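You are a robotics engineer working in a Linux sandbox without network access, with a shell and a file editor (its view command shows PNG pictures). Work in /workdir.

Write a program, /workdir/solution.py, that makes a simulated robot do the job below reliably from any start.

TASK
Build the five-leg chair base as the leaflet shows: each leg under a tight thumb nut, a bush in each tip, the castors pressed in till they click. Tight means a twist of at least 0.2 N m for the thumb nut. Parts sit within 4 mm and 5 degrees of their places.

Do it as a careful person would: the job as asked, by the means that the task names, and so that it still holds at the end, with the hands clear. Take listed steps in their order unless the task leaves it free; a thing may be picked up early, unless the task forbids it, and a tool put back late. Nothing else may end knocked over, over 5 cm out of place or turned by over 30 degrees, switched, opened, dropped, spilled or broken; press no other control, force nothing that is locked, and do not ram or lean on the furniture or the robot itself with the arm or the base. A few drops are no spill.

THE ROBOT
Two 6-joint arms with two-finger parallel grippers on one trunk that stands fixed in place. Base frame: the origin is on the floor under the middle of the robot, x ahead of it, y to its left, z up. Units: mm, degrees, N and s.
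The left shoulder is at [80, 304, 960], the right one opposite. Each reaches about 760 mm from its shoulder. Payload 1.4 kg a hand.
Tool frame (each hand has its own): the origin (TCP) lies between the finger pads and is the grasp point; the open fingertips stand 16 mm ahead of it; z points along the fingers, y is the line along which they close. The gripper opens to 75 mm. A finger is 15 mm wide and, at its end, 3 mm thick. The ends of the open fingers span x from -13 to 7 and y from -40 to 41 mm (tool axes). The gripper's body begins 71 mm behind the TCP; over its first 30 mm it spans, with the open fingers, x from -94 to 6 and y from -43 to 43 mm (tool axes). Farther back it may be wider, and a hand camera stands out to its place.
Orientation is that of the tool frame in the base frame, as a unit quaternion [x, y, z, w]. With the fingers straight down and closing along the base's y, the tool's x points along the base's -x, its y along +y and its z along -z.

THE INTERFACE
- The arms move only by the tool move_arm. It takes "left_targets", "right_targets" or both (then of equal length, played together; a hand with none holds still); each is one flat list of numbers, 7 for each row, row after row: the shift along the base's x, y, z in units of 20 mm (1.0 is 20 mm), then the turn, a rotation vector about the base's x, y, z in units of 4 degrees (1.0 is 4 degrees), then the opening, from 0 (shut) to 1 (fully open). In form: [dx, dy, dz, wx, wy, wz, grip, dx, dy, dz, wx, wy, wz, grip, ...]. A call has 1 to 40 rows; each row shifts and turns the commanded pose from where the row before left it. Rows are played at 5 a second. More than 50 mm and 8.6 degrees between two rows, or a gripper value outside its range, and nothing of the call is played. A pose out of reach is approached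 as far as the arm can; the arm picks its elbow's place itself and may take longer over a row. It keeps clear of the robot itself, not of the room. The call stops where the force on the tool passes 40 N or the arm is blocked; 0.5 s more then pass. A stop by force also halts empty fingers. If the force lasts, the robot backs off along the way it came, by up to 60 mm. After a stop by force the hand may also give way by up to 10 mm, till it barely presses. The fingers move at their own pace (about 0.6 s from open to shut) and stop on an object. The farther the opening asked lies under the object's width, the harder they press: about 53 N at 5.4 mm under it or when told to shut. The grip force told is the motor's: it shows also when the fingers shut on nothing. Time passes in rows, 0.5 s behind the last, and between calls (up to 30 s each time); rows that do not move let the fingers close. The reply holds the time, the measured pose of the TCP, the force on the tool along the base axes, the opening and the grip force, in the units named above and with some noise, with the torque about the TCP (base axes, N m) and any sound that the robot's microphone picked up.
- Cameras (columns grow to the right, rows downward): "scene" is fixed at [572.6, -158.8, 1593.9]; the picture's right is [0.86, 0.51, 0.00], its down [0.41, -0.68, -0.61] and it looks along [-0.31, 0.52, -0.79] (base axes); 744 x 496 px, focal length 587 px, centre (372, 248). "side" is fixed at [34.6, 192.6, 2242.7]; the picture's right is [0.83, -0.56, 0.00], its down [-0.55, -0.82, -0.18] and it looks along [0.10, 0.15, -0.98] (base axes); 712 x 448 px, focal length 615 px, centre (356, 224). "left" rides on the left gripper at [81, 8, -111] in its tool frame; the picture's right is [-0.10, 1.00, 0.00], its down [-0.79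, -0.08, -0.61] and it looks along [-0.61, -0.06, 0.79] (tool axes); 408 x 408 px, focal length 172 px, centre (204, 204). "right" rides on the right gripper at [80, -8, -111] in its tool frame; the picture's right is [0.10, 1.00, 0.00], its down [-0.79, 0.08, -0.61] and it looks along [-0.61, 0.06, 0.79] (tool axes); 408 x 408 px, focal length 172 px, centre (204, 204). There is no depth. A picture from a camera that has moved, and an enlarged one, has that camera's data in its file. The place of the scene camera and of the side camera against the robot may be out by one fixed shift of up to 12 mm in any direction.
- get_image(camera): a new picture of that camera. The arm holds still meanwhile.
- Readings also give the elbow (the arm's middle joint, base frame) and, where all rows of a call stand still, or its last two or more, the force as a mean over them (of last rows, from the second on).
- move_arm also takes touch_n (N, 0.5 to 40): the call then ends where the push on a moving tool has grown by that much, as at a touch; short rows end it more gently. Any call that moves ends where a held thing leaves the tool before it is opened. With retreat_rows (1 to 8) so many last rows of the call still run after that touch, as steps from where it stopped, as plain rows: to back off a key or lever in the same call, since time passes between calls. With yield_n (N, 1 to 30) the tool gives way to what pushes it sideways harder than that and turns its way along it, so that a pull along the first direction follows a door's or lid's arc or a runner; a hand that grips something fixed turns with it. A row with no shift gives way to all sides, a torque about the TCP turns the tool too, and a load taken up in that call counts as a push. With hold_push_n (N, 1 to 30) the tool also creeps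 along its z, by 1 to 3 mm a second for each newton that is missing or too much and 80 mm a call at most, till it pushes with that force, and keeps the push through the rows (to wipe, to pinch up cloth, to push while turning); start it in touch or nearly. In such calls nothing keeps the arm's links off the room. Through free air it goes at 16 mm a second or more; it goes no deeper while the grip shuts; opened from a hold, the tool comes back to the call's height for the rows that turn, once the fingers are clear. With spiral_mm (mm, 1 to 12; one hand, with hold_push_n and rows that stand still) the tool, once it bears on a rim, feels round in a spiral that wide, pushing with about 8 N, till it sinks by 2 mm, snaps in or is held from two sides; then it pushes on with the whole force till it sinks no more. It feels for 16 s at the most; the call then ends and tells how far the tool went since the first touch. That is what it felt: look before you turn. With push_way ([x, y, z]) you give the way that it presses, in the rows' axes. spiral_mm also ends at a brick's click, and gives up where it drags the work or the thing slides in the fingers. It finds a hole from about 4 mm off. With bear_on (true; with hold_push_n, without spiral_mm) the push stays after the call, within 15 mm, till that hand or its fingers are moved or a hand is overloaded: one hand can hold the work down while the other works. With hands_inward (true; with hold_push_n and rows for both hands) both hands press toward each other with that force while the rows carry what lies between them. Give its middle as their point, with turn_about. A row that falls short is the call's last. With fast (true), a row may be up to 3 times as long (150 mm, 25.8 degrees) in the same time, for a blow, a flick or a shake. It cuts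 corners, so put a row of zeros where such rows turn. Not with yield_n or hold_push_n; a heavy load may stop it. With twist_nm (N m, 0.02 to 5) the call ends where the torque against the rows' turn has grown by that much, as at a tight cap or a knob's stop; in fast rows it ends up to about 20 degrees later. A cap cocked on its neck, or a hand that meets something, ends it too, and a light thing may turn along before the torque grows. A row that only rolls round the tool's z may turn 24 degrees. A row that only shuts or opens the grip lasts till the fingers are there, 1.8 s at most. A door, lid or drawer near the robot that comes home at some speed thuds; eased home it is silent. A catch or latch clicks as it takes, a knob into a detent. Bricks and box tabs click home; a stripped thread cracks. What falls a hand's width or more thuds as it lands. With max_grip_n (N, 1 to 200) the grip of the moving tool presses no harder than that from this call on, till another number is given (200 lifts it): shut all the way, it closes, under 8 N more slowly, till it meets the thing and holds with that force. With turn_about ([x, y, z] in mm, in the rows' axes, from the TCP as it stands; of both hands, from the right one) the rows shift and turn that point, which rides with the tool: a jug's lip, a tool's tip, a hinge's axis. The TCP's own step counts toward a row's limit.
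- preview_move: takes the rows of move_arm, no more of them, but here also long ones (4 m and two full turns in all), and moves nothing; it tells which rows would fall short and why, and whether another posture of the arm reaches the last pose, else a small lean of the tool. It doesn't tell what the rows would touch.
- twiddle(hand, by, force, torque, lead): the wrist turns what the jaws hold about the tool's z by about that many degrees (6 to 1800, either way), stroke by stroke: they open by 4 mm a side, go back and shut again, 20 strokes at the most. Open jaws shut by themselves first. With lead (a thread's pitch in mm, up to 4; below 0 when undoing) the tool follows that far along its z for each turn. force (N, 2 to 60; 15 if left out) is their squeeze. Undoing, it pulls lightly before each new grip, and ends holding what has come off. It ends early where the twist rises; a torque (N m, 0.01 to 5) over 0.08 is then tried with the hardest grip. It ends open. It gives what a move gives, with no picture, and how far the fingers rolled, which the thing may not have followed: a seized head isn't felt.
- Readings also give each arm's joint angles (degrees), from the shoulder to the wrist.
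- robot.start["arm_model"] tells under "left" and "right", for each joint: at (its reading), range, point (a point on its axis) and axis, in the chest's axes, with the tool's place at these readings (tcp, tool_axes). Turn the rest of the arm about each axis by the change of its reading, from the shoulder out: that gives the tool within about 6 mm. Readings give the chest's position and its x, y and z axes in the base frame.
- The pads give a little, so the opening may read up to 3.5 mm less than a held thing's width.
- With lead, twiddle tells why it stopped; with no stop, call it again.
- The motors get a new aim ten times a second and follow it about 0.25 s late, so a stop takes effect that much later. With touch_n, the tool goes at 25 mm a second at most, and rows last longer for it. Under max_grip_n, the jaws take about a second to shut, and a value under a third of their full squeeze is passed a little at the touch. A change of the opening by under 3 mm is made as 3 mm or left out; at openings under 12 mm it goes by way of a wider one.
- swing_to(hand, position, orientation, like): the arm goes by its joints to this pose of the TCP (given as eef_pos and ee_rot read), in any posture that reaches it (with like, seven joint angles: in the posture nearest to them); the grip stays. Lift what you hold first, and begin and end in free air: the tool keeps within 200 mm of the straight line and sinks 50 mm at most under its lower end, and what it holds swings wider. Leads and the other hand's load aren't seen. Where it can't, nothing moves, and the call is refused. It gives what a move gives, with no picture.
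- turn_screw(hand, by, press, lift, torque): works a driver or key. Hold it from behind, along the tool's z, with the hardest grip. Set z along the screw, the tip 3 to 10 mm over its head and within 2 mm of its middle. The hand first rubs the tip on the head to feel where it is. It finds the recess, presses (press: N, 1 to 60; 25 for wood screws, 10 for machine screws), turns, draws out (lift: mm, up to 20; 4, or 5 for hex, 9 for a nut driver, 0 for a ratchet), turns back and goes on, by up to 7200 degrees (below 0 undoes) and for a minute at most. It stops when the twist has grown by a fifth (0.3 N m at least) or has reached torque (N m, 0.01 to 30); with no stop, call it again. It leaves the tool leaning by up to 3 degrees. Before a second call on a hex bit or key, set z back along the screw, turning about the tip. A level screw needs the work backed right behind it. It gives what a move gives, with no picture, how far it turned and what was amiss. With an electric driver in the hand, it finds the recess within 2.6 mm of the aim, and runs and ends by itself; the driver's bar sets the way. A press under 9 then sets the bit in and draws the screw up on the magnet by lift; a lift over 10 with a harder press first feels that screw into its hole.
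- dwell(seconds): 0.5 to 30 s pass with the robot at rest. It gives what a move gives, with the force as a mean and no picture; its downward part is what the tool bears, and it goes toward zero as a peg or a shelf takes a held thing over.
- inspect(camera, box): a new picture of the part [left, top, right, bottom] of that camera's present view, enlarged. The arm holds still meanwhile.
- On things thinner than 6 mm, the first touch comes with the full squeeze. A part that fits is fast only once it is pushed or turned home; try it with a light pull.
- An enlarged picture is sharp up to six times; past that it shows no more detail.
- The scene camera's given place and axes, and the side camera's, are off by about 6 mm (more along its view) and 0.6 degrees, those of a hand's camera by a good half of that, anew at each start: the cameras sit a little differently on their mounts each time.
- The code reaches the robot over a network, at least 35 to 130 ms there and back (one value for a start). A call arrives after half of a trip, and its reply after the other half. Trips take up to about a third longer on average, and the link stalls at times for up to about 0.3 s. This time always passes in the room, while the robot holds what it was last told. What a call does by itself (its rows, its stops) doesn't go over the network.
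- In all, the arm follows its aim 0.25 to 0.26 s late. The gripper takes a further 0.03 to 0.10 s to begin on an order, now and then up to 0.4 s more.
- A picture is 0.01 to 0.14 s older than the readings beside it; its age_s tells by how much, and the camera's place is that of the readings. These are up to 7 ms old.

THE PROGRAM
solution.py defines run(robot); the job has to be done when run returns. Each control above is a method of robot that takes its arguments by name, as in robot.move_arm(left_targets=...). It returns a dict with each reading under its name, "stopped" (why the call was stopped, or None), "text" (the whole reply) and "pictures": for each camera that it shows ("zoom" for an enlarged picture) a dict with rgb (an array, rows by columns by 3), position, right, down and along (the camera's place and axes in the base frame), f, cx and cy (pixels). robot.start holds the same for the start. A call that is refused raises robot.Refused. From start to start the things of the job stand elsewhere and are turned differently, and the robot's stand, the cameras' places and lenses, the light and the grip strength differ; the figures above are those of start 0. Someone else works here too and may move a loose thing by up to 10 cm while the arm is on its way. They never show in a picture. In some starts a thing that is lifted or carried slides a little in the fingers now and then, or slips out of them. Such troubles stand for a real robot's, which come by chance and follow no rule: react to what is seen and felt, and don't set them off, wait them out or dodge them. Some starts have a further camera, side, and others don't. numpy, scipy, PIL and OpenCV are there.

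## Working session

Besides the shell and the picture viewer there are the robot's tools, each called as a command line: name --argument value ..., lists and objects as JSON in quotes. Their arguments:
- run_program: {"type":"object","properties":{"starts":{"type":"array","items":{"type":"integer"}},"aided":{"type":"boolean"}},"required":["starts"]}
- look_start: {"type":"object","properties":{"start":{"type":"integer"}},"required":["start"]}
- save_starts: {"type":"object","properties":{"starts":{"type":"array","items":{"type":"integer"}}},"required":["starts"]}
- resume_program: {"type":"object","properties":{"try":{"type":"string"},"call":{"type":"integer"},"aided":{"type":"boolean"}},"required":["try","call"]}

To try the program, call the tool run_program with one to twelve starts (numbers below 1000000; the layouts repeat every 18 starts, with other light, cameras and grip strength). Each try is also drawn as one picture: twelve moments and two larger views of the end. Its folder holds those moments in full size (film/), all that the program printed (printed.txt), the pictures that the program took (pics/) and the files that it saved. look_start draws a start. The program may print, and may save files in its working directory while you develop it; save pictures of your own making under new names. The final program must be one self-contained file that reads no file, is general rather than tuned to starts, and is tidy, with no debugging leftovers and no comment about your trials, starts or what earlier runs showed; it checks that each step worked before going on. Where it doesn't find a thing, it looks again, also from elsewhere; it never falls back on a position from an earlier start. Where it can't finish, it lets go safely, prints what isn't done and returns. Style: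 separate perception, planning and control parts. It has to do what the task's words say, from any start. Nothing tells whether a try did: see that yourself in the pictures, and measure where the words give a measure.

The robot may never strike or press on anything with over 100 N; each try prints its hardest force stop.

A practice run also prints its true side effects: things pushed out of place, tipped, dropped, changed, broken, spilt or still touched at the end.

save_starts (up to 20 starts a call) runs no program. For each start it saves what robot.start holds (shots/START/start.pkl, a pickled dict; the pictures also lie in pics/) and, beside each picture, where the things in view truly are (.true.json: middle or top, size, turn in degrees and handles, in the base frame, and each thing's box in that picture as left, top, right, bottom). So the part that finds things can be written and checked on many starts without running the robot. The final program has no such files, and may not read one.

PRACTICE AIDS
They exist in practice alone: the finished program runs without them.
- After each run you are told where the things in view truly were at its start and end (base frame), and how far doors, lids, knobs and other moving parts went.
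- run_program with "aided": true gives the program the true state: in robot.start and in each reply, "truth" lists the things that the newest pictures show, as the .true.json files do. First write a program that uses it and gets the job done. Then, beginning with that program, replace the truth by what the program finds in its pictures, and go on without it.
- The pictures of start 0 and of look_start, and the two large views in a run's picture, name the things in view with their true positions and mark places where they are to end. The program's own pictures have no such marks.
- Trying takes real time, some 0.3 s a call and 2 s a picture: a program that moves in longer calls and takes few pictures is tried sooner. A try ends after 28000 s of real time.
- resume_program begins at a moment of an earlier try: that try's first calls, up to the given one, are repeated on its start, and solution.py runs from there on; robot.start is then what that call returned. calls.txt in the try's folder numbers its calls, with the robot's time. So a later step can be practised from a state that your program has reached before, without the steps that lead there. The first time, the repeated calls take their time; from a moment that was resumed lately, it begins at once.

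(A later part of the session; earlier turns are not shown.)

run_program --starts '[72,74,78,80,82,85,86,88,89]' --aided true

```text
start 72: the program ran to its end; ended at 2613 s after 1239 calls; force stops 0; side effects: none; picture: runs/051_start72/film.png
truly, at the start (base frame, mm): base hub middle [241.0, 523.0, 779.0], turned -45.0 degrees; base leg middle [-105.0, 664.0, 760.0], turned -45.0 degrees; castor bush middle [343.0, 187.0, 760.0], turned -45.0 degrees; base leg middle [-74.0, 743.0, 760.0], turned -40.0 degrees; castor bush middle [467.0, 316.0, 760.0], turned -121.0 degrees; base leg middle [-15.0, 755.0, 760.0], turned -45.0 degrees; castor bush middle [441.0, 258.0, 760.0], turned -156.0 degrees; base leg middle [30.0, 800.0, 760.0], turned -45.0 degrees; castor bush middle [555.0, 477.0, 760.0], turned 115.0 degrees; base leg middle [76.0, 845.0, 760.0], turned -45.0 degrees; castor bush middle [462.0, 378.0, 760.0], turned 104.0 degrees; thumb nut middle [301.0, 230.0, 757.0], turned -45.0 degrees; braked castor middle [383.0, 83.0, 773.0], turned 125.0 degrees; thumb nut middle [354.0, 283.0, 757.0], turned -45.0 degrees; braked castor middle [457.0, 202.0, 788.0], turned 45.0 degrees; thumb nut middle [408.0, 337.0, 757.0], turned -45.0 degrees
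truly, at the end (base frame, mm): base hub middle [187.0, 628.0, 779.0], turned -43.0 degrees; base leg middle [115.0, 550.0, 786.0], turned -132.0 degrees; castor bush middle [25.0, 714.0, 792.0], turned -91.0 degrees; base leg middle [87.0, 686.0, 786.0], turned 156.0 degrees; castor bush middle [286.0, 473.0, 792.0], turned 126.0 degrees; base leg middle [210.0, 755.0, 786.0], turned 83.0 degrees; castor bush middle [218.0, 823.0, 792.0], turned -48.0 degrees; base leg middle [253.0, 533.0, 786.0], turned -61.0 degrees; castor bush middle [68.0, 499.0, 792.0], turned -51.0 degrees; base leg middle [313.0, 660.0, 786.0], turned 11.0 degrees; castor bush middle [380.0, 673.0, 792.0], turned 48.0 degrees; thumb nut middle [156.0, 595.0, 805.0], turned -177.0 degrees; braked castor middle [59.0, 489.0, 818.0], turned -133.0 degrees; thumb nut middle [143.0, 662.0, 805.0], turned -142.0 degrees; braked castor middle [12.0, 720.0, 818.0], turned 154.0 degrees; thumb nut middle [252.0, 649.0, 805.0], turned -149.0 degrees
trouble: the leg does not come up
trouble: the leg does not come up
trouble: the leg does not come up
trouble: the leg does not come up

start 74: the program ran to its end; ended at 2807 s after 1277 calls; force stops 0; side effects: none; picture: runs/051_start74/film.png
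truly, at the start (base frame, mm): base hub middle [490.0, 200.0, 779.0], turned -90.0 degrees; base leg middle [345.0, 544.0, 760.0], turned -90.0 degrees; castor bush middle [303.0, -97.0, 760.0], turned -64.0 degrees; base leg middle [409.0, 544.0, 760.0], turned -90.0 degrees; castor bush middle [442.0, -122.0, 760.0], turned 122.0 degrees; base leg middle [473.0, 544.0, 760.0], turned -90.0 degrees; castor bush middle [483.0, -99.0, 760.0], turned -1.0 degrees; base leg middle [537.0, 544.0, 760.0], turned -90.0 degrees; castor bush middle [721.0, -126.0, 751.0], turned -5.0 degrees; base leg middle [619.0, 524.0, 760.0], turned -79.0 degrees; castor bush middle [659.0, -113.0, 760.0], turned 157.0 degrees; thumb nut middle [343.0, -41.0, 757.0], turned 128.0 degrees; braked castor middle [263.0, -369.0, 762.0], turned 173.0 degrees; thumb nut middle [408.0, -38.0, 757.0], turned -60.0 degrees; braked castor middle [416.0, -180.0, 788.0], turned 0.0 degrees; thumb nut middle [502.0, -26.0, 757.0], turned -1.0 degrees
truly, at the end (base frame, mm): base hub middle [442.0, 254.0, 779.0], turned -89.0 degrees; base leg middle [419.0, 141.0, 786.0], turned -107.0 degrees; castor bush middle [395.0, 432.0, 792.0], turned -149.0 degrees; base leg middle [336.0, 253.0, 786.0], turned -180.0 degrees; castor bush middle [267.0, 253.0, 792.0], turned 37.0 degrees; base leg middle [417.0, 367.0, 786.0], turned 109.0 degrees; castor bush middle [398.0, 75.0, 792.0], turned -108.0 degrees; base leg middle [550.0, 325.0, 786.0], turned 37.0 degrees; castor bush middle [609.0, 146.0, 792.0], turned 73.0 degrees; base leg middle [552.0, 185.0, 786.0], turned -35.0 degrees; castor bush middle [605.0, 366.0, 792.0], turned 66.0 degrees; thumb nut middle [437.0, 309.0, 805.0],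 turned 2.0 degrees; braked castor middle [253.0, 252.0, 818.0], turned -179.0 degrees; thumb nut middle [502.0, 221.0, 805.0], turned 147.0 degrees; braked castor middle [390.0, 446.0, 818.0], turned 109.0 degrees; thumb nut middle [502.0, 289.0, 805.0], turned -157.0 degrees
trouble: the leg is not where it was
trouble: the hand met something on its way down

start 78: the program ran to its end; ended at 4410 s after 2150 calls; force stops 0; side effects: none; picture: runs/051_start78/film.png
truly, at the start (base frame, mm): base hub middle [490.0, 250.0, 779.0], turned -90.0 degrees; base leg middle [345.0, 594.0, 760.0], turned -90.0 degrees; castor bush middle [325.0, -60.0, 760.0], turned -90.0 degrees; base leg middle [409.0, 594.0, 760.0], turned -90.0 degrees; castor bush middle [660.0, -149.0, 760.0], turned 172.0 degrees; base leg middle [473.0, 594.0, 760.0], turned -90.0 degrees; castor bush middle [429.0, -74.0, 760.0], turned 45.0 degrees; base leg middle [537.0, 594.0, 760.0], turned -90.0 degrees; castor bush middle [553.0, -60.0, 760.0], turned -90.0 degrees; base leg middle [601.0, 594.0, 760.0], turned -90.0 degrees; castor bush middle [511.0, -72.0, 760.0], turned -23.0 degrees; thumb nut middle [325.0, 0.0, 757.0], turned -90.0 degrees; braked castor middle [296.0, -175.0, 773.0], turned 5.0 degrees; thumb nut middle [411.0, 16.0, 757.0], turned -17.0 degrees; braked castor middle [416.0, -130.0, 788.0], turned 0.0 degrees; thumb nut middle [462.0, 4.0, 757.0], turned 40.0 degrees
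truly, at the end (base frame, mm): base hub middle [452.0, 295.0, 779.0], turned -91.0 degrees; base leg middle [424.0, 183.0, 786.0], turned -109.0 degrees; castor bush middle [409.0, 474.0, 792.0], turned -30.0 degrees; base leg middle [345.0, 298.0, 786.0], turned 179.0 degrees; castor bush middle [660.0, -149.0, 760.0], turned 172.0 degrees; base leg middle [311.0, 599.0, 762.0], turned -117.0 degrees; castor bush middle [276.0, 300.0, 792.0], turned -47.0 degrees; base leg middle [430.0, 408.0, 786.0], turned 107.0 degrees; castor bush middle [620.0, 401.0, 792.0], turned -70.0 degrees; base leg middle [563.0, 362.0, 786.0], turned 34.0 degrees; thumb nut middle [406.0, 296.0, 805.0], turned -58.0 degrees; braked castor middle [296.0, -174.0, 773.0], turned 5.0 degrees; thumb nut middle [512.0, 328.0, 805.0], turned 7.0 degrees; braked castor middle [406.0, 488.0, 818.0], turned 106.0 degrees; thumb nut middle [445.0, 240.0, 805.0], turned 55.0 degrees; braked castor middle [398.0, 104.0, 818.0], turned -108.0 degrees
trouble: the leg slipped out of the fingers
trouble: the leg does not sit at its place
trouble: the leg slipped out of the fingers
trouble: the leg does not find its way in
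trouble: the leg does not find its way in
trouble: the hand met something on its way down
trouble: the hand met something on its way down
trouble: the hand met something on its way down
trouble: the leg does not find its way in
trouble: the leg does not find its way in
trouble: the leg does not find its way in
trouble: the leg does not find its way in
trouble: the leg does not find its way in
trouble: the hand met something on its way down
capped
not done: 1 of the 5 places lack their leg
not done: 1 of the 5 places lack their nut
not done: 1 of the 5 places lack their bush
not done: 3 of the 5 places lack their castor

start 80: the program ran to its end; ended at 3179 s after 1501 calls; force stops 0; side effects: none; picture: runs/051_start80/film.png
truly, at the start (base frame, mm): base hub middle [490.0, 200.0, 779.0], turned -90.0 degrees; base leg middle [408.0, 427.0, 760.0], turned -1.0 degrees; castor bush middle [306.0, -81.0, 760.0], turned -18.0 degrees; base leg middle [349.0, 530.0, 760.0], turned 40.0 degrees; castor bush middle [367.0, -85.0, 760.0], turned 49.0 degrees; base leg middle [473.0, 544.0, 760.0], turned -90.0 degrees; castor bush middle [477.0, -109.0, 760.0], turned -99.0 degrees; base leg middle [537.0, 544.0, 760.0], turned -90.0 degrees; castor bush middle [719.0, -149.0, 750.0], turned -73.0 degrees; base leg middle [618.0, 568.0, 760.0], turned 78.0 degrees; castor bush middle [684.0, -40.0, 760.0], turned 95.0 degrees; thumb nut middle [294.0, -38.0, 757.0], turned 144.0 degrees; braked castor middle [270.0, -132.0, 760.0], turned 86.0 degrees; thumb nut middle [426.0, -40.0, 757.0], turned -52.0 degrees; braked castor middle [414.0, -178.0, 788.0], turned 10.0 degrees; thumb nut middle [489.0, -42.0, 757.0], turned 14.0 degrees
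truly, at the end (base frame, mm): base hub middle [428.0, 215.0, 779.0], turned -93.0 degrees; base leg middle [532.0, 140.0, 786.0], turned -39.0 degrees; castor bush middle [394.0, 397.0, 792.0], turned -108.0 degrees; base leg middle [397.0, 104.0, 786.0], turned -111.0 degrees; castor bush middle [372.0, 40.0, 792.0], turned -111.0 degrees; base leg middle [542.0, 279.0, 786.0], turned 32.0 degrees; castor bush middle [253.0, 226.0, 792.0], turned -67.0 degrees; base leg middle [411.0, 330.0, 786.0], turned 104.0 degrees; castor bush middle [719.0, -149.0, 750.0], turned -73.0 degrees; base leg middle [322.0, 222.0, 786.0], turned 176.0 degrees; castor bush middle [585.0, 96.0, 792.0], turned 99.0 degrees; thumb nut middle [426.0, 271.0, 805.0], turned -150.0 degrees; braked castor middle [596.0, 87.0, 818.0], turned -40.0 degrees; thumb nut middle [420.0, 161.0, 805.0], turned 142.0 degrees; braked castor middle [367.0, 27.0, 818.0], turned -109.0 degrees; thumb nut middle [486.0, 178.0, 805.0], turned -158.0 degrees
trouble: the leg slipped out of the fingers
trouble: the bush is not where it was
trouble: the leg does not sit at its place
trouble: the leg is not where it was
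trouble: the nut slipped out of the fingers
trouble: the bush is not where it was
not done: 1 of the 5 places lack their nut
not done: 1 of the 5 places lack their bush
not done: 1 of the 5 places lack their castor

start 82: the program ran to its end; ended at 3645 s after 1769 calls; force stops 10, the hardest at 40 N; side effects: none; picture: runs/051_start82/film.png
truly, at the start (base frame, mm): base hub middle [490.0, 250.0, 779.0], turned -90.0 degrees; base leg middle [345.0, 594.0, 760.0], turned -90.0 degrees; castor bush middle [349.0, -53.0, 760.0], turned -78.0 degrees; base leg middle [409.0, 594.0, 760.0], turned -90.0 degrees; castor bush middle [409.0, -80.0, 760.0], turned 124.0 degrees; base leg middle [473.0, 594.0, 760.0], turned -90.0 degrees; castor bush middle [477.0, -60.0, 760.0], turned -90.0 degrees; base leg middle [537.0, 594.0, 760.0], turned -90.0 degrees; castor bush middle [528.0, -60.0, 760.0], turned -61.0 degrees; base leg middle [595.0, 621.0, 760.0], turned -92.0 degrees; castor bush middle [759.0, -92.0, 751.0], turned -40.0 degrees; thumb nut middle [325.0, 0.0, 757.0], turned -90.0 degrees; braked castor middle [461.0, -210.0, 770.0], turned 64.0 degrees; thumb nut middle [376.0, 6.0, 757.0], turned -55.0 degrees; braked castor middle [416.0, -130.0, 788.0], turned 0.0 degrees; thumb nut middle [455.0, -13.0, 757.0], turned -31.0 degrees
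truly, at the end (base frame, mm): base hub middle [464.0, 264.0, 779.0], turned -90.0 degrees; base leg middle [438.0, 151.0, 786.0], turned -108.0 degrees; castor bush middle [419.0, 443.0, 792.0], turned 145.0 degrees; base leg middle [358.0, 266.0, 786.0], turned 179.0 degrees; base leg middle [440.0, 378.0, 786.0], turned 108.0 degrees; castor bush middle [288.0, 266.0, 792.0], turned -180.0 degrees; base leg middle [573.0, 332.0, 786.0], turned 36.0 degrees; castor bush middle [629.0, 372.0, 792.0], turned -8.0 degrees; base leg middle [573.0, 193.0, 786.0], turned -37.0 degrees; castor bush middle [628.0, 152.0, 792.0], turned -100.0 degrees; thumb nut middle [523.0, 298.0, 805.0], turned 101.0 degrees; braked castor middle [444.0, -220.0, 761.0], turned 41.0 degrees; thumb nut middle [418.0, 265.0, 805.0], turned 155.0 degrees; braked castor middle [415.0, 457.0, 818.0], turned 106.0 degrees; thumb nut middle [458.0, 209.0, 805.0], turned -1.0 degrees; braked castor middle [640.0, 381.0, 818.0], turned 37.0 degrees
trouble: the leg does not come up
trouble: the leg is not where it was
trouble: the bush did not follow the fingers
trouble: the bush did not follow the fingers
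trouble: the left arm was stopped in row 5 (left hand): the force on the tool passed its limit at 40 N (the readings are from after the stop); the commanded pose is now the measured one
trouble: the left arm was stopped in row 4 (left hand): the force on the tool passed its limit at 40 N (the readings are from after the stop); the commanded pose is now the measured one
trouble: the left arm was stopped in row 4 (left hand): the force on the tool passed its limit at 40 N (the readings are from after the stop); the commanded pose is now the measured one
not done: 2 of the 5 places lack their castor

start 85: the program ran to its end; ended at 3382 s after 1538 calls; force stops 0; side effects: none; picture: runs/051_start85/film.png
truly, at the start (base frame, mm): base hub middle [490.0, 200.0, 779.0], turned -90.0 degrees; base leg middle [345.0, 544.0, 760.0], turned -90.0 degrees; castor bush middle [325.0, -110.0, 760.0], turned -90.0 degrees; base leg middle [409.0, 544.0, 760.0], turned -90.0 degrees; castor bush middle [434.0, -86.0, 760.0], turned 12.0 degrees; base leg middle [473.0, 544.0, 760.0], turned -90.0 degrees; castor bush middle [477.0, -110.0, 760.0], turned -90.0 degrees; base leg middle [537.0, 544.0, 760.0], turned -90.0 degrees; castor bush middle [714.0, -100.0, 750.0], turned 102.0 degrees; base leg middle [601.0, 544.0, 760.0], turned -90.0 degrees; castor bush middle [656.0, -73.0, 760.0], turned -178.0 degrees; thumb nut middle [305.0, -58.0, 757.0], turned 47.0 degrees; braked castor middle [327.0, -318.0, 762.0], turned -102.0 degrees; thumb nut middle [384.0, -39.0, 757.0], turned -130.0 degrees; braked castor middle [403.0, -158.0, 783.0], turned -106.0 degrees; thumb nut middle [505.0, -31.0, 757.0], turned 71.0 degrees
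truly, at the end (base frame, mm): base hub middle [423.0, 252.0, 779.0], turned -90.0 degrees; base leg middle [317.0, 252.0, 786.0], turned 179.0 degrees; castor bush middle [378.0, 430.0, 792.0], turned -10.0 degrees; base leg middle [398.0, 138.0, 786.0], turned -109.0 degrees; base leg middle [399.0, 365.0, 786.0], turned 108.0 degrees; base leg middle [532.0, 320.0, 786.0], turned 35.0 degrees; castor bush middle [586.0, 139.0, 792.0], turned -26.0 degrees; base leg middle [531.0, 180.0, 786.0], turned -37.0 degrees; castor bush middle [588.0, 360.0, 792.0], turned 105.0 degrees; thumb nut middle [482.0, 285.0, 805.0], turned 84.0 degrees; braked castor middle [234.0, 254.0, 818.0], turned 180.0 degrees; thumb nut middle [482.0, 217.0, 805.0], turned -101.0 degrees; braked castor middle [371.0, 60.0, 818.0], turned -108.0 degrees; thumb nut middle [377.0, 252.0, 805.0], turned -1.0 degrees; braked castor middle [599.0, 368.0, 818.0], turned 35.0 degrees; thumb nut middle [417.0, 196.0, 805.0], turned 27.0 degrees
trouble: the leg slipped out of the fingers
trouble: the nut slipped out of the fingers
trouble: the bush does not sit at its place
trouble: the castor does not sit at its place

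start 86: the program ran to its end; ended at 3538 s after 1760 calls; force stops 2, the hardest at 50 N; side effects: star leg is still touched; star bush is still touched; picture: runs/051_start86/film.png
truly, at the start (base frame, mm): base hub middle [490.0, 200.0, 779.0], turned -90.0 degrees; base leg middle [345.0, 544.0, 760.0], turned -90.0 degrees; castor bush middle [310.0, -109.0, 760.0], turned -117.0 degrees; base leg middle [409.0, 544.0, 760.0], turned -90.0 degrees; castor bush middle [377.0, -109.0, 760.0], turned 138.0 degrees; base leg middle [473.0, 544.0, 760.0], turned -90.0 degrees; castor bush middle [459.0, -123.0, 760.0], turned -113.0 degrees; base leg middle [553.0, 562.0, 760.0], turned -93.0 degrees; castor bush middle [750.0, -60.0, 751.0], turned -167.0 degrees; base leg middle [601.0, 544.0, 760.0], turned -90.0 degrees; castor bush middle [720.0, 4.0, 750.0], turned 119.0 degrees; thumb nut middle [319.0, -63.0, 757.0], turned -179.0 degrees; braked castor middle [340.0, -180.0, 788.0], turned 0.0 degrees; thumb nut middle [376.0, -60.0, 757.0], turned -33.0 degrees; braked castor middle [416.0, -180.0, 788.0], turned 0.0 degrees; thumb nut middle [444.0, -40.0, 757.0], turned -16.0 degrees
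truly, at the end (base frame, mm): base hub middle [346.0, 201.0, 780.0], turned -82.0 degrees; base leg middle [240.0, 187.0, 786.0], turned -173.0 degrees; castor bush middle [172.0, 178.0, 791.0], turned -142.0 degrees; base leg middle [306.0, 310.0, 786.0], turned 116.0 degrees; castor bush middle [276.0, 372.0, 792.0], turned 11.0 degrees; base leg middle [337.0, 85.0, 787.0], turned -100.0 degrees; castor bush middle [324.0, 18.0, 793.0], turned -28.0 degrees; base leg middle [443.0, 285.0, 787.0], turned 45.0 degrees; castor bush middle [491.0, 334.0, 794.0], turned -75.0 degrees; base leg middle [464.0, 147.0, 788.0], turned -28.0 degrees; castor bush middle [525.0, 114.0, 794.0], turned -76.0 degrees; thumb nut middle [301.0, 195.0, 805.0], turned -44.0 degrees; braked castor middle [322.0, 4.0, 818.0], turned -99.0 degrees; thumb nut middle [333.0, 255.0, 806.0], turned 25.0 degrees; braked castor middle [396.0, -237.0, 789.0], turned 9.0 degrees; thumb nut middle [348.0, 146.0, 806.0], turned 7.0 degrees
trouble: the leg is not where it was
trouble: the nut slipped out of the fingers
trouble: the nut slipped out of the fingers
trouble: the bush did not follow the fingers
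trouble: the bush is not where it was
trouble: the bush does not sit at its place
trouble: the castor does not sit at its place
trouble: the castor does not sit at its place
trouble: the castor does not sit at its place
trouble: the hub does not show
trouble: the hub is not where it was
trouble: the hub is not where it was
trouble: the hub is not where it was
trouble: the castor does not sit at its place
trouble: the castor does not sit at its place
capped
not done: 3 of the 5 places lack their castor

start 88: the program ran to its end; ended at 2896 s after 1359 calls; force stops 0; side effects: none; picture: runs/051_start88/film.png
truly, at the start (base frame, mm): base hub middle [540.0, 150.0, 779.0], turned -90.0 degrees; base leg middle [395.0, 494.0, 760.0], turned -90.0 degrees; castor bush middle [375.0, -160.0, 760.0], turned -90.0 degrees; base leg middle [468.0, 473.0, 760.0], turned 95.0 degrees; castor bush middle [429.0, -142.0, 760.0], turned 43.0 degrees; base leg middle [523.0, 494.0, 760.0], turned -90.0 degrees; castor bush middle [530.0, -186.0, 760.0], turned 94.0 degrees; base leg middle [587.0, 494.0, 760.0], turned -90.0 degrees; castor bush middle [694.0, -83.0, 760.0], turned 91.0 degrees; base leg middle [651.0, 494.0, 760.0], turned -90.0 degrees; castor bush middle [653.0, -129.0, 760.0], turned 178.0 degrees; thumb nut middle [375.0, -100.0, 757.0], turned -90.0 degrees; braked castor middle [499.0, -370.0, 762.0], turned -131.0 degrees; thumb nut middle [437.0, -80.0, 757.0], turned 22.0 degrees; braked castor middle [466.0, -230.0, 788.0], turned 0.0 degrees; thumb nut middle [517.0, -95.0, 757.0], turned -58.0 degrees
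truly, at the end (base frame, mm): base hub middle [422.0, 204.0, 779.0], turned -98.0 degrees; base leg middle [413.0, 319.0, 786.0], turned 100.0 degrees; castor bush middle [249.0, 227.0, 792.0], turned 82.0 degrees; base leg middle [539.0, 259.0, 786.0], turned 28.0 degrees; castor bush middle [355.0, 33.0, 792.0], turned -12.0 degrees; base leg middle [384.0, 95.0, 786.0], turned -115.0 degrees; castor bush middle [401.0, 387.0, 792.0], turned -65.0 degrees; base leg middle [522.0, 120.0, 786.0], turned -43.0 degrees; castor bush middle [599.0, 291.0, 792.0], turned -81.0 degrees; base leg middle [317.0, 217.0, 786.0], turned 172.0 degrees; castor bush middle [572.0, 73.0, 792.0], turned -166.0 degrees; thumb nut middle [477.0, 162.0, 805.0], turned 138.0 degrees; braked castor middle [612.0, 298.0, 818.0], turned 27.0 degrees; thumb nut middle [424.0, 259.0, 805.0], turned -97.0 degrees; braked castor middle [349.0, 20.0, 818.0], turned -115.0 degrees; thumb nut middle [486.0, 230.0, 805.0], turned -16.0 degrees
trouble: the leg slipped out of the fingers
trouble: the leg does not come up
trouble: the leg did not stay where it was put

start 89: the program ran to its end; ended at 2615 s after 1254 calls; force stops 0; side effects: none; picture: runs/051_start89/film.png
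truly, at the start (base frame, mm): base hub middle [392.0, 252.0, 779.0], turned 3.0 degrees; base leg middle [295.0, 594.0, 760.0], turned -90.0 degrees; castor bush middle [242.0, -47.0, 760.0], turned -154.0 degrees; base leg middle [359.0, 594.0, 760.0], turned -90.0 degrees; castor bush middle [351.0, -60.0, 760.0], turned -90.0 degrees; base leg middle [415.0, 589.0, 760.0], turned 80.0 degrees; castor bush middle [439.0, -43.0, 760.0], turned 165.0 degrees; base leg middle [487.0, 594.0, 760.0], turned -90.0 degrees; castor bush middle [704.0, -16.0, 751.0], turned -106.0 degrees; base leg middle [551.0, 594.0, 760.0], turned -90.0 degrees; castor bush middle [548.0, -55.0, 760.0], turned 107.0 degrees; thumb nut middle [288.0, -3.0, 757.0], turned -16.0 degrees; braked castor middle [296.0, -225.0, 762.0], turned -118.0 degrees; thumb nut middle [375.0, 13.0, 757.0], turned -58.0 degrees; braked castor middle [366.0, -130.0, 788.0], turned 0.0 degrees; thumb nut middle [427.0, 0.0, 757.0], turned -90.0 degrees
truly, at the end (base frame, mm): base hub middle [410.0, 263.0, 779.0], turned -1.0 degrees; base leg middle [296.0, 243.0, 786.0], turned -164.0 degrees; castor bush middle [304.0, 430.0, 792.0], turned -118.0 degrees; base leg middle [407.0, 156.0, 786.0], turned -91.0 degrees; castor bush middle [406.0, 87.0, 792.0], turned -74.0 degrees; base leg middle [482.0, 370.0, 786.0], turned 53.0 degrees; castor bush middle [523.0, 425.0, 792.0], turned -163.0 degrees; base leg middle [343.0, 373.0, 786.0], turned 124.0 degrees; castor bush middle [587.0, 212.0, 792.0], turned -92.0 degrees; base leg middle [522.0, 235.0, 786.0], turned -20.0 degrees; castor bush middle [230.0, 224.0, 792.0], turned 86.0 degrees; thumb nut middle [465.0, 257.0, 805.0], turned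 -2.0 degrees; braked castor middle [600.0, 207.0, 818.0], turned -19.0 degrees; thumb nut middle [377.0, 324.0, 805.0], turned -19.0 degrees; braked castor middle [532.0, 436.0, 818.0], turned 53.0 degrees; thumb nut middle [409.0, 218.0, 805.0], turned -42.0 degrees
trouble: the bush is not where it was
trouble: the bush does not find its way in
trouble: the hub does not show
```

```bash
cd /workdir; grep -H END runs/051*/out.txt; awk '{print $1,$4,$8}' v/mem.log | sort -k2 -n | tail -2; sed -n '20p;60p' v/mem.log; cat tr.py | head -20; cat cs.py
```

```text
runs/051_start72/out.txt:END t2612 cpu583 rss407
runs/051_start74/out.txt:END t2806 cpu269 rss446
runs/051_start78/out.txt:END t4410 cpu1914 rss456
runs/051_start80/out.txt:END t3178 cpu1371 rss413
runs/051_start82/out.txt:END t3644 cpu422 rss407
runs/051_start85/out.txt:END t3381 cpu388 rss440
runs/051_start86/out.txt:END t3538 cpu652 rss407
runs/051_start88/out.txt:END t2896 cpu335 rss444
runs/051_start89/out.txt:END t2615 cpu279 rss407
08:32 3257 727
08:23 3288 696
07:07 Mem:            3984        3183         660          13         373         801 16 16 17 340 343 346 351 352 354 356 362 364 
07:27 Mem:            3984        3020         901          13         300         964 17 17 17 301 317 318 322 329 360 362 365 369 
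import sys,re
run=sys.argv[1];pat=sys.argv[2];n=int(sys.argv[3]) if len(sys.argv)>3 else 99
L=open(f'/workdir/runs/{run}/out.txt').read().split('\n');blocks=[[]]
for l in L:
    if l.startswith('CK'): blocks.append([])
    blocks[-1].append(l)
k=0
for b in blocks:
    ck=b[0].split()[1] if b and b[0].startswith('CK') else '0'
    if (re.fullmatch(r'\d+-\d+',pat) and int(pat.split('-')[0])<=int(ck)<=int(pat.split('-')[1])) or (not re.fullmatch(r'\d+-\d+',pat) and re.search(pat,'\n'.join(b))):
        print('\n'.join(x[:190].rstrip().replace('.0 ',' ').replace('.0]',']') for x in b if x));k+=1
        if k>=n: break
import sys,re,glob
for d in sorted(glob.glob(f'/workdir/runs/{sys.argv[1]}*')):
    on=False;print('==',d[-2:]);buf=[]
    for l in open(d+'/out.txt'):
        l=l.rstrip().replace('.0 ',' ').replace('.0]',']')
        if l.startswith('MOVE'):
            on='castor' in l
            if on: print(re.sub(r' \d+/[\d.]+| op\d+|MOVE Pick castor ','',l))
        elif on:
            if l.startswith('  dest'): print('  ->',re.sub(r'\[.*\] ','',l[7:]))
            elif l.startswith('  peck'): print(' ',re.sub(r'aside \[.*?\] | Fz.*','',l[7:]))
            elif l.startswith('  sink'): print(' ',l[2:])
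            elif 'snap' in l: print('   SNAP')
            elif l.startswith('  press'): print(' ',re.sub(r'(\d+)/(\d+)\.?\d*',r'\1/\2',l[2:]))
            elif l.startswith('  occ'): print(' ',l[11:])
            elif l.startswith('PRINT'): print(' ',l[6:90])
```

```bash
cd /workdir; for r in runs/051*; do echo == $r; grep -h "^  press\|occupant.*castor" $r/out.txt | cut -c1-150; done
```

```text
== runs/051_start72
  press [-0.5 0.7 1.8] 10/842.5 15/841.9 21/839.4 -2/842.3
  occupant #1026 castor 4 0.95 home [0.2 -0.3 1.2 -0.0 -0.1 -1.0] 
  press [2.3 -1.0 0.7] 8/851.4 18/848.9 24/846.8 -1/852.0
  occupant #1057 castor 2 0.96 home [-0.2 0.1 1.6 0.0 0.0 -0.8] 
  press [0.8 -0.9 -0.2] 10/843.2 16/839.4 -1/844.9
  occupant #1092 castor 0 0.92 home [0.4 -0.0 0.8 -0.1 -0.2 0.3] 
  press [-0.3 -0.8 -1.2] 10/848.5 3/850.7 0/852.9 3/849.7 0/852.0 -1/852.2
  occupant #1145 castor 1 0.98 home [0.2 0.3 0.1 0.0 -0.2 -0.6] 
  occupant #1196 castor 3 0.95 NOT [0.0 0.7 2.8 0.3 0.4 -18.8] 
  press [0.5 2.4 1.4] 9/846.1 16/845.0 23/843.3 0/847.2
  occupant #1213 castor 3 0.92 home [-0.2 -0.1 1.2 0.6 -0.4 -0.6] 
  occupant #1216 castor 0 0.81 home [0.5 -0.4 1.2 -0.5 0.7 0.2] 
  occupant #1219 castor 1 0.87 home [0.5 0.0 1.4 -0.2 -0.2 -0.5] 
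  occupant #1222 castor 2 0.98 home [0.0 0.0 1.7 0.2 0.1 -0.6] 
  occupant #1225 castor 3 0.86 home [0.3 -0.5 1.4 0.4 -0.5 -0.4] 
  occupant #1228 castor 4 0.87 home [-0.5 -0.6 2.1 0.2 0.5 -0.8] 
== runs/051_start74
  occupant #994 castor 2 0.97 NOT [0.3 0.1 2.4 -0.0 -0.1 31.7] 
  press [-0.3 0.2 0.1] 9/841.4 16/839.9 21/836.5 -3/841.8
  occupant #1012 castor 2 0.95 home [0.1 -0.5 1.2 -0.1 0.1 1.0] 
  press [0.5 1.4 0.9] 9/844.0 16/842.1 -1/844.7
  occupant #1065 castor 0 0.97 home [-0.2 0.4 0.5 -0.0 -0.2 0.3] 
  press [-1.2 -0.6 -0.3] 9/838.8 3/841.8 -1/843.7 4/839.9 -1/843.6 2/837.3 0/842.3 -2/842.5
  occupant #1133 castor 4 0.93 home [-1.5 -0.9 -0.1 0.7 -0.9 -0.3] 
  press [-0.7 0.5 1.1] 1/847.6 -2/848.3 3/845.9 -3/848.0 4/845.5 0/848.2 1/842.8 1/846.6 -2/847.1
  occupant #1191 castor 3 0.94 home [0.3 -0.3 1.1 -0.2 -0.3 0.4] 
  occupant #1233 castor 1 0.88 NOT [-0.5 -0.8 2.0 0.5 -0.3 74.2] 
  press [-3.7 0.6 0.1] 8/841.8 15/841.2 21/839.4 0/841.4
  occupant #1251 castor 1 0.85 home [-0.6 -0.1 0.9 0.6 -1.2 0.7] 
  occupant #1254 castor 0 0.88 home [-0.8 0.3 1.5 0.0 0.1 0.4] 
  occupant #1257 castor 1 0.82 home [-0.6 0.3 1.9 -0.3 -1.1 0.3] 
  occupant #1260 castor 2 0.85 home [-1.4 -0.1 1.9 0.6 0.0 1.1] 
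  occupant #1263 castor 3 0.85 home [-0.0 -0.9 1.5 0.0 0.2 0.2] 
  occupant #1266 castor 4 0.91 home [0.5 0.2 1.3 0.1 0.1 -0.7] 
== runs/051_start78
  press [-0.5 0.3 0.1] 10/840.5 16/838.4 -2/841.2
  occupant #1999 castor 2 0.98 home [0.1 0.2 0.8 0.2 0.1 -0.5] 
  press [0.6 0.7 1.4] 11/840.3 17/839.4 22/835.9 -0/840.8
  occupant #2049 castor 4 0.96 home [0.2 -0.3 1.3 -0.1 -0.1 1.7] 
  occupant #2123 castor 1 0.18 NOT [0.2 0.2 14.2 0.3 -0.4 -31.0] 
  occupant #2126 castor 1 0.17 NOT [0.0 0.1 11.8 -0.0 0.1 -28.6] 
== runs/051_start80
  occupant #1254 castor 0 0.96 NOT [0.1 -0.0 2.9 -0.0 0.1 36.3] 
  press [0.8 1.3 0.6] 10/846.1 17/845.1 22/843.5 -0/845.9
  occupant #1272 castor 0 0.97 home [-0.6 0.6 1.6 -0.3 0.1 2.1] 
  press [-0.3 0.0 0.5] 9/840.4 16/838.4 -0/840.5
  occupant #1331 castor 3 0.98 home [-0.1 0.4 0.6 -0.2 -0.1 -0.9] 
  occupant #1368 castor 4 0.95 NOT [0.4 -0.7 2.8 0.1 0.5 -47.3] 
  press [1.1 1.9 1.1] 9/840.8 15/840.2 20/837.9 24/833.3 -0/840.7
  occupant #1387 castor 4 0.82 home [-0.2 0.1 1.2 0.7 -1.0 1.3] 
  press [-0.2 -0.1 0.2] 1/842.5 -2/843.1 3/841.7 1/843.3 3/837.8 -1/841.1 -1/841.7
  occupant #1478 castor 1 0.90 home [0.5 -0.8 0.4 -0.3 0.2 -0.9] 
  occupant #1481 castor 0 0.82 home [-1.2 0.1 1.8 0.4 0.3 2.4] 
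  occupant #1484 castor 1 0.83 home [0.1 -0.9 1.4 -0.1 0.5 -1.0] 
  occupant #1487 castor 3 0.86 home [-0.4 0.7 1.3 -0.0 0.1 -0.8] 
  occupant #1490 castor 4 0.87 home [-0.6 0.8 1.2 -0.4 -1.3 0.7] 
== runs/051_start82
  press [0.3 -0.4 1.7] 10/840.6 16/838.6 22/834.7 -0/842.4
  occupant #1101 castor 4 0.93 home [0.2 0.1 1.2 -0.1 0.0 -0.4] 
  press [-1.3 0.1 1.1] 8/845.2 17/843.3 21/839.3 27/833.5 -0/846.9
  occupant #1158 castor 1 0.95 home [-0.0 -0.7 1.0 -0.1 0.0 -1.0] 
  occupant #1236 castor 3 0.93 NOT [-0.2 0.1 1.7 -0.2 0.4 -14.9] 
  press [-1.9 -0.3 -0.6] 8/849.1 2/853.0 -0/855.8 2/849.6 1/853.7 -4/853.6
  occupant #1255 castor 3 0.95 home [0.7 0.4 -0.1 -0.4 0.2 1.6] 
  occupant #1316 castor 2 0.14 NOT [-0.1 -0.0 4.7 0.6 1.1 173.8] 
  occupant #1319 castor 2 0.10 NOT [0.0 0.2 15.2 -0.1 0.5 74.3] 
  occupant #1374 castor 2 0.12 NOT [-0.0 -0.2 5.6 0.3 -0.2 174.2] 
  occupant #1377 castor 2 0.11 NOT [0.6 0.3 20.3 0.2 1.5 99.2] 
  occupant #1752 castor 1 0.80 home [-1.3 -0.1 1.7 0.8 0.2 -0.8] 
  occupant #1755 castor 3 0.88 home [0.3 0.4 0.8 -0.0 0.2 1.4] 
  occupant #1758 castor 4 0.88 home [-0.6 0.3 1.3 0.1 0.2 -1.2] 
== runs/051_start85
  press [-0.4 1.4 0.9] 9/842.9 18/841.4 24/839.9 -3/843.0
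  occupant #1132 castor 2 0.92 home [-0.8 -0.5 1.1 0.9 -0.1 0.3] 
  press [0.9 1.8 -0.5] 10/840.7 17/839.7 -1/840.3
  occupant #1182 castor 0 0.96 home [-0.2 0.4 0.4 -0.0 -0.2 -0.3] 
  press [0.2 1.5 -0.1] 10/831.6 3/831.5 0/832.8 -0/833.0
  occupant #1238 castor 4 0.96 home [0.5 0.3 0.7 -0.1 0.2 -0.2] 
  occupant #1297 castor 1 0.95 NOT [1.2 -0.8 2.1 0.3 -0.2 74.4] 
  occupant #1311 castor 1 0.85 NOT [0.2 0.2 3.8 -0.0 0.4 49.5] 
  press [-0.8 -1.4 1.9] 9/846.5 16/845.9 20/843.6 0/846.6
  occupant #1328 castor 1 0.79 home [0.1 -0.6 1.2 0.2 0.2 0.5] 
  occupant #1473 castor 3 0.92 NOT [-0.5 0.4 2.5 -0.4 -0.4 15.4] 
  press [3.7 -1.0 0.7] 10/833.4 3/834.7 -0/836.1 4/833.0 2/834.7 0/834.9
  occupant #1492 castor 3 0.90 NOT [1.2 -1.1 2.7 1.9 2.7 3.0] 
  occupant #1502 castor 3 0.83 home [-0.2 -0.8 2.1 -0.2 0.3 2.8] 
  occupant #1515 castor 0 0.89 home [-0.4 0.1 1.5 -0.5 -0.0 0.0] 
  occupant #1518 castor 1 0.82 home [-0.2 -0.2 1.4 -0.4 -0.2 0.1] 
  occupant #1521 castor 2 0.80 home [-1.2 0.0 1.8 0.3 0.1 0.2] 
  occupant #1524 castor 3 0.84 home [-0.0 -1.0 1.8 -0.3 0.3 2.9] 
  occupant #1527 castor 4 0.86 home [0.6 0.1 1.2 -0.2 0.3 -0.5] 
== runs/051_start86
  occupant #1216 castor 0 0.97 NOT [-0.0 0.1 3.0 0.1 -0.1 41.1] 
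  press [-1.5 0.6 1.0] 9/849.4 16/846.8 -3/850.9
  occupant #1234 castor 0 0.98 home [0.1 -0.4 1.4 0.1 -0.2 1.0] 
  press [0.2 -0.5 1.7] 10/843.9 16/842.0 21/837.9 -1/845.8
  occupant #1299 castor 3 1.00 home [0.4 -0.1 1.0 0.3 0.0 -0.2] 
  press [-35.6 -4.8 2.6] 9/846.5 1/849.7 -1/852.8 1/849.2 0/853.0 -1/844.0 -1/852.4 -0/833.2 1/849.6 3/850.4
  occupant #1367 castor 2 0.76 NOT [1.1 0.9 1.1 4.4 1.7 168.0] 
  occupant #1377 castor 2 0.85 NOT [0.5 -0.5 1.7 -0.1 0.1 -14.1] 
  occupant #1380 castor 2 0.83 NOT [0.1 0.5 1.5 -0.1 0.2 -14.0] 
  press [-42.1 -7.5 1.8] 1/855.0 -0/856.2 1/852.6 1/855.9 1/852.8 1/855.9 2/843.7 2/854.7 7/854.2
  occupant #1411 castor 2 0.77 NOT [-1.8 -0.4 3.2 -5.6 -2.3 168.3] 
  occupant #1421 castor 2 0.89 NOT [0.4 -0.4 1.6 -0.0 0.1 -14.0] 
  occupant #1424 castor 2 0.84 NOT [-0.1 0.5 1.9 -0.3 0.4 -13.8] 
  press [-1.6 2.1 2.0] 11/848.9 2/851.6 0/853.8 3/851.1 -0/853.6 3/848.9 1/853.6 2/840.9 3/852.7 3/838.7 2/852.2 6/839.0 0/851.8 8/846.2 0/852.2 3/853
  occupant #1465 castor 2 0.97 NOT [0.4 0.1 0.3 0.1 0.1 -13.4] 
  occupant #1475 castor 2 0.88 NOT [0.4 -0.5 1.7 -0.0 0.1 -13.6] 
  occupant #1478 castor 2 0.82 NOT [-0.1 0.7 2.1 -0.2 0.4 -13.6] 
  press [-46.5 -11.9 2.7] 1/855.5 -0/856.4 3/853.3 -0/856.1 4/852.2 0/855.9 5/845.6 2/854.7 9/854.1
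  occupant #1521 castor 2 0.92 home [0.2 0.2 0.6 0.1 0.1 -13.3] 
  occupant #1524 castor 2 0.84 home [-0.6 0.9 2.3 -0.1 0.1 -13.3] 
  press [-28.5 -6.7 3.2] 1/854.9 0/855.9 2/852.9 -0/855.9 2/852.6 1/855.8 6/847.7 0/855.7 8/855.5
  occupant #1567 castor 2 0.40 NOT [-1.2 1.4 6.2 -0.1 0.5 -1.2] 
  occupant #1582 castor 2 0.39 home [-0.6 0.4 -2.3 -0.0 -0.1 -7.6] 
  occupant #1585 castor 2 0.82 home [-0.3 0.8 1.6 -0.3 0.3 -13.2] 
  press [-7.0 4.0 1.0] 9/849.8 3/852.4 1/854.7 3/851.6 -0/854.9 0/853.1 -1/855.4 -5/854.4 -3/856.5 -3/846.7 0/855.0 -5/847.3 -2/854.6 2/848.9 -1/854.0
  occupant #1635 castor 2 0.88 home [0.2 -0.4 2.5 0.1 -0.2 -12.7] 
  occupant #1638 castor 2 0.78 NOT [-1.9 1.5 1.2 -0.2 -0.1 -12.9] 
  press [-3.4 1.2 -0.0] 8/845.2 14/842.1 21/838.8 3/845.4 -0/847.5 3/845.4 -0/847.7 7/837.4 2/846.7 7/845.7 0/847.2 8/840.9 0/846.5 1/848.2
  occupant #1675 castor 2 0.47 home [-0.8 0.2 -1.0 -0.2 -1.2 -10.2] 
  occupant #1685 castor 2 0.91 home [-0.1 0.2 1.8 0.1 -0.1 -12.3] 
  occupant #1688 castor 2 0.79 NOT [-2.0 1.8 1.2 -0.1 -0.3 -12.5] 
  press [-11.2 -1.9 1.8] 8/855.0 3/858.7 0/860.0 2/857.4 1/859.9 1/856.3 -0/860.1 -3/859.1 -3/861.5 4/855.0 0/860.4 4/856.4 -4/859.9 0/851.8 -3/858.3 
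  occupant #1726 castor 2 0.34 home [-0.3 1.3 -0.7 -0.4 0.8 -2.2] 
  occupant #1736 castor 2 0.39 home [-0.7 0.7 -0.0 -0.1 -0.2 -5.3] 
  occupant #1739 castor 2 0.81 NOT [-2.3 2.1 1.2 -0.3 -0.2 -12.3] 
== runs/051_start88
  occupant #1049 castor 1 0.96 NOT [0.2 0.1 2.1 -0.1 -0.1 41.9] 
  press [-0.1 1.5 0.5] 9/843.8 16/842.6 25/841.4 31/839.9 0/844.3
  occupant #1066 castor 1 0.91 home [1.2 -0.1 1.2 -0.1 0.3 0.7] 
  press [0.5 0.2 0.4] 10/840.5 17/840.0 23/837.6 -1/840.6
  occupant #1117 castor 4 0.97 home [-0.2 0.6 0.2 -0.0 -0.0 -0.7] 
  occupant #1153 castor 0 0.95 NOT [0.6 -0.5 3.2 0.3 0.6 -47.4] 
  press [1.9 0.8 1.3] 8/844.4 15/843.9 22/842.6 7/843.4 2/845.6 8/841.1 2/843.7 0/844.2
  occupant #1176 castor 0 0.87 home [-0.1 0.1 1.7 0.1 -0.4 1.5] 
  press [0.3 0.4 0.5] 11/837.0 4/838.6 -1/840.0 2/837.3 -0/838.9 -1/839.0
  occupant #1249 castor 3 0.94 home [0.5 0.2 0.3 -0.1 0.1 -1.0] 
  press [-0.6 -0.5 1.1] 10/835.7 4/837.7 0/839.3 5/835.8 0/837.8 -2/838.0
  occupant #1333 castor 2 0.96 home [0.3 0.0 1.1 -0.1 -0.1 0.3] 
  occupant #1336 castor 0 0.82 home [-0.6 -0.1 2.0 -0.2 -1.1 1.3] 
  occupant #1339 castor 1 0.82 home [-0.5 0.0 2.1 0.2 0.2 0.6] 
  occupant #1342 castor 2 0.84 home [0.9 0.1 1.8 -0.2 0.3 0.4] 
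  occupant #1345 castor 3 0.89 home [0.5 -0.0 1.4 -0.0 0.0 -1.2] 
  occupant #1348 castor 4 0.86 home [-0.3 0.3 1.5 0.1 0.1 -0.7] 
== runs/051_start89
  press [0.5 -0.6 1.1] 11/841.2 15/839.3 22/835.5 -0/842.6
  occupant #989 castor 0 0.98 home [0.3 0.2 0.1 0.0 0.1 0.1] 
  press [0.4 -0.4 0.9] 10/844.5 16/844.1 22/842.5 -1/844.3
  occupant #1044 castor 1 0.98 home [-0.1 0.1 0.7 -0.1 -0.1 -0.3] 
  press [-0.9 -0.3 0.9] 10/841.9 17/840.1 -0/842.8
  occupant #1096 castor 3 0.96 home [0.5 0.9 1.6 -0.6 -0.0 -0.3] 
  press [-1.0 -0.5 -0.2] 10/838.1 2/840.7 -0/842.2 4/838.4 -1/841.9 2/837.0 -2/840.6 -1/840.9
  occupant #1156 castor 4 0.95 home [0.1 0.1 1.1 -0.2 -0.3 0.1] 
  press [-7.2 17.5 23.7] 10/846.7 16/845.8 16/845.7 15/845.6 16/845.6 16/845.1 16/844.4 -13/873.4
  occupant #1215 castor 2 0.91 home [-0.4 -1.8 1.3 1.2 -1.7 0.6] 
  occupant #1228 castor 0 0.91 home [0.2 -0.1 2.1 0.1 0.3 0.1] 
  occupant #1231 castor 1 0.88 home [-0.8 -0.2 1.7 -0.0 -0.0 -0.3] 
  occupant #1234 castor 2 0.55 NOT [-0.1 0.9 0.7 1.0 1.2 5.0] 
  occupant #1237 castor 2 0.81 home [-0.3 0.9 1.8 0.1 -0.6 0.1] 
  occupant #1240 castor 3 0.82 home [-0.6 -0.4 1.6 0.6 0.1 -0.1] 
  occupant #1243 castor 4 0.85 home [0.1 -0.7 1.9 0.1 0.2 -0.2] 
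```

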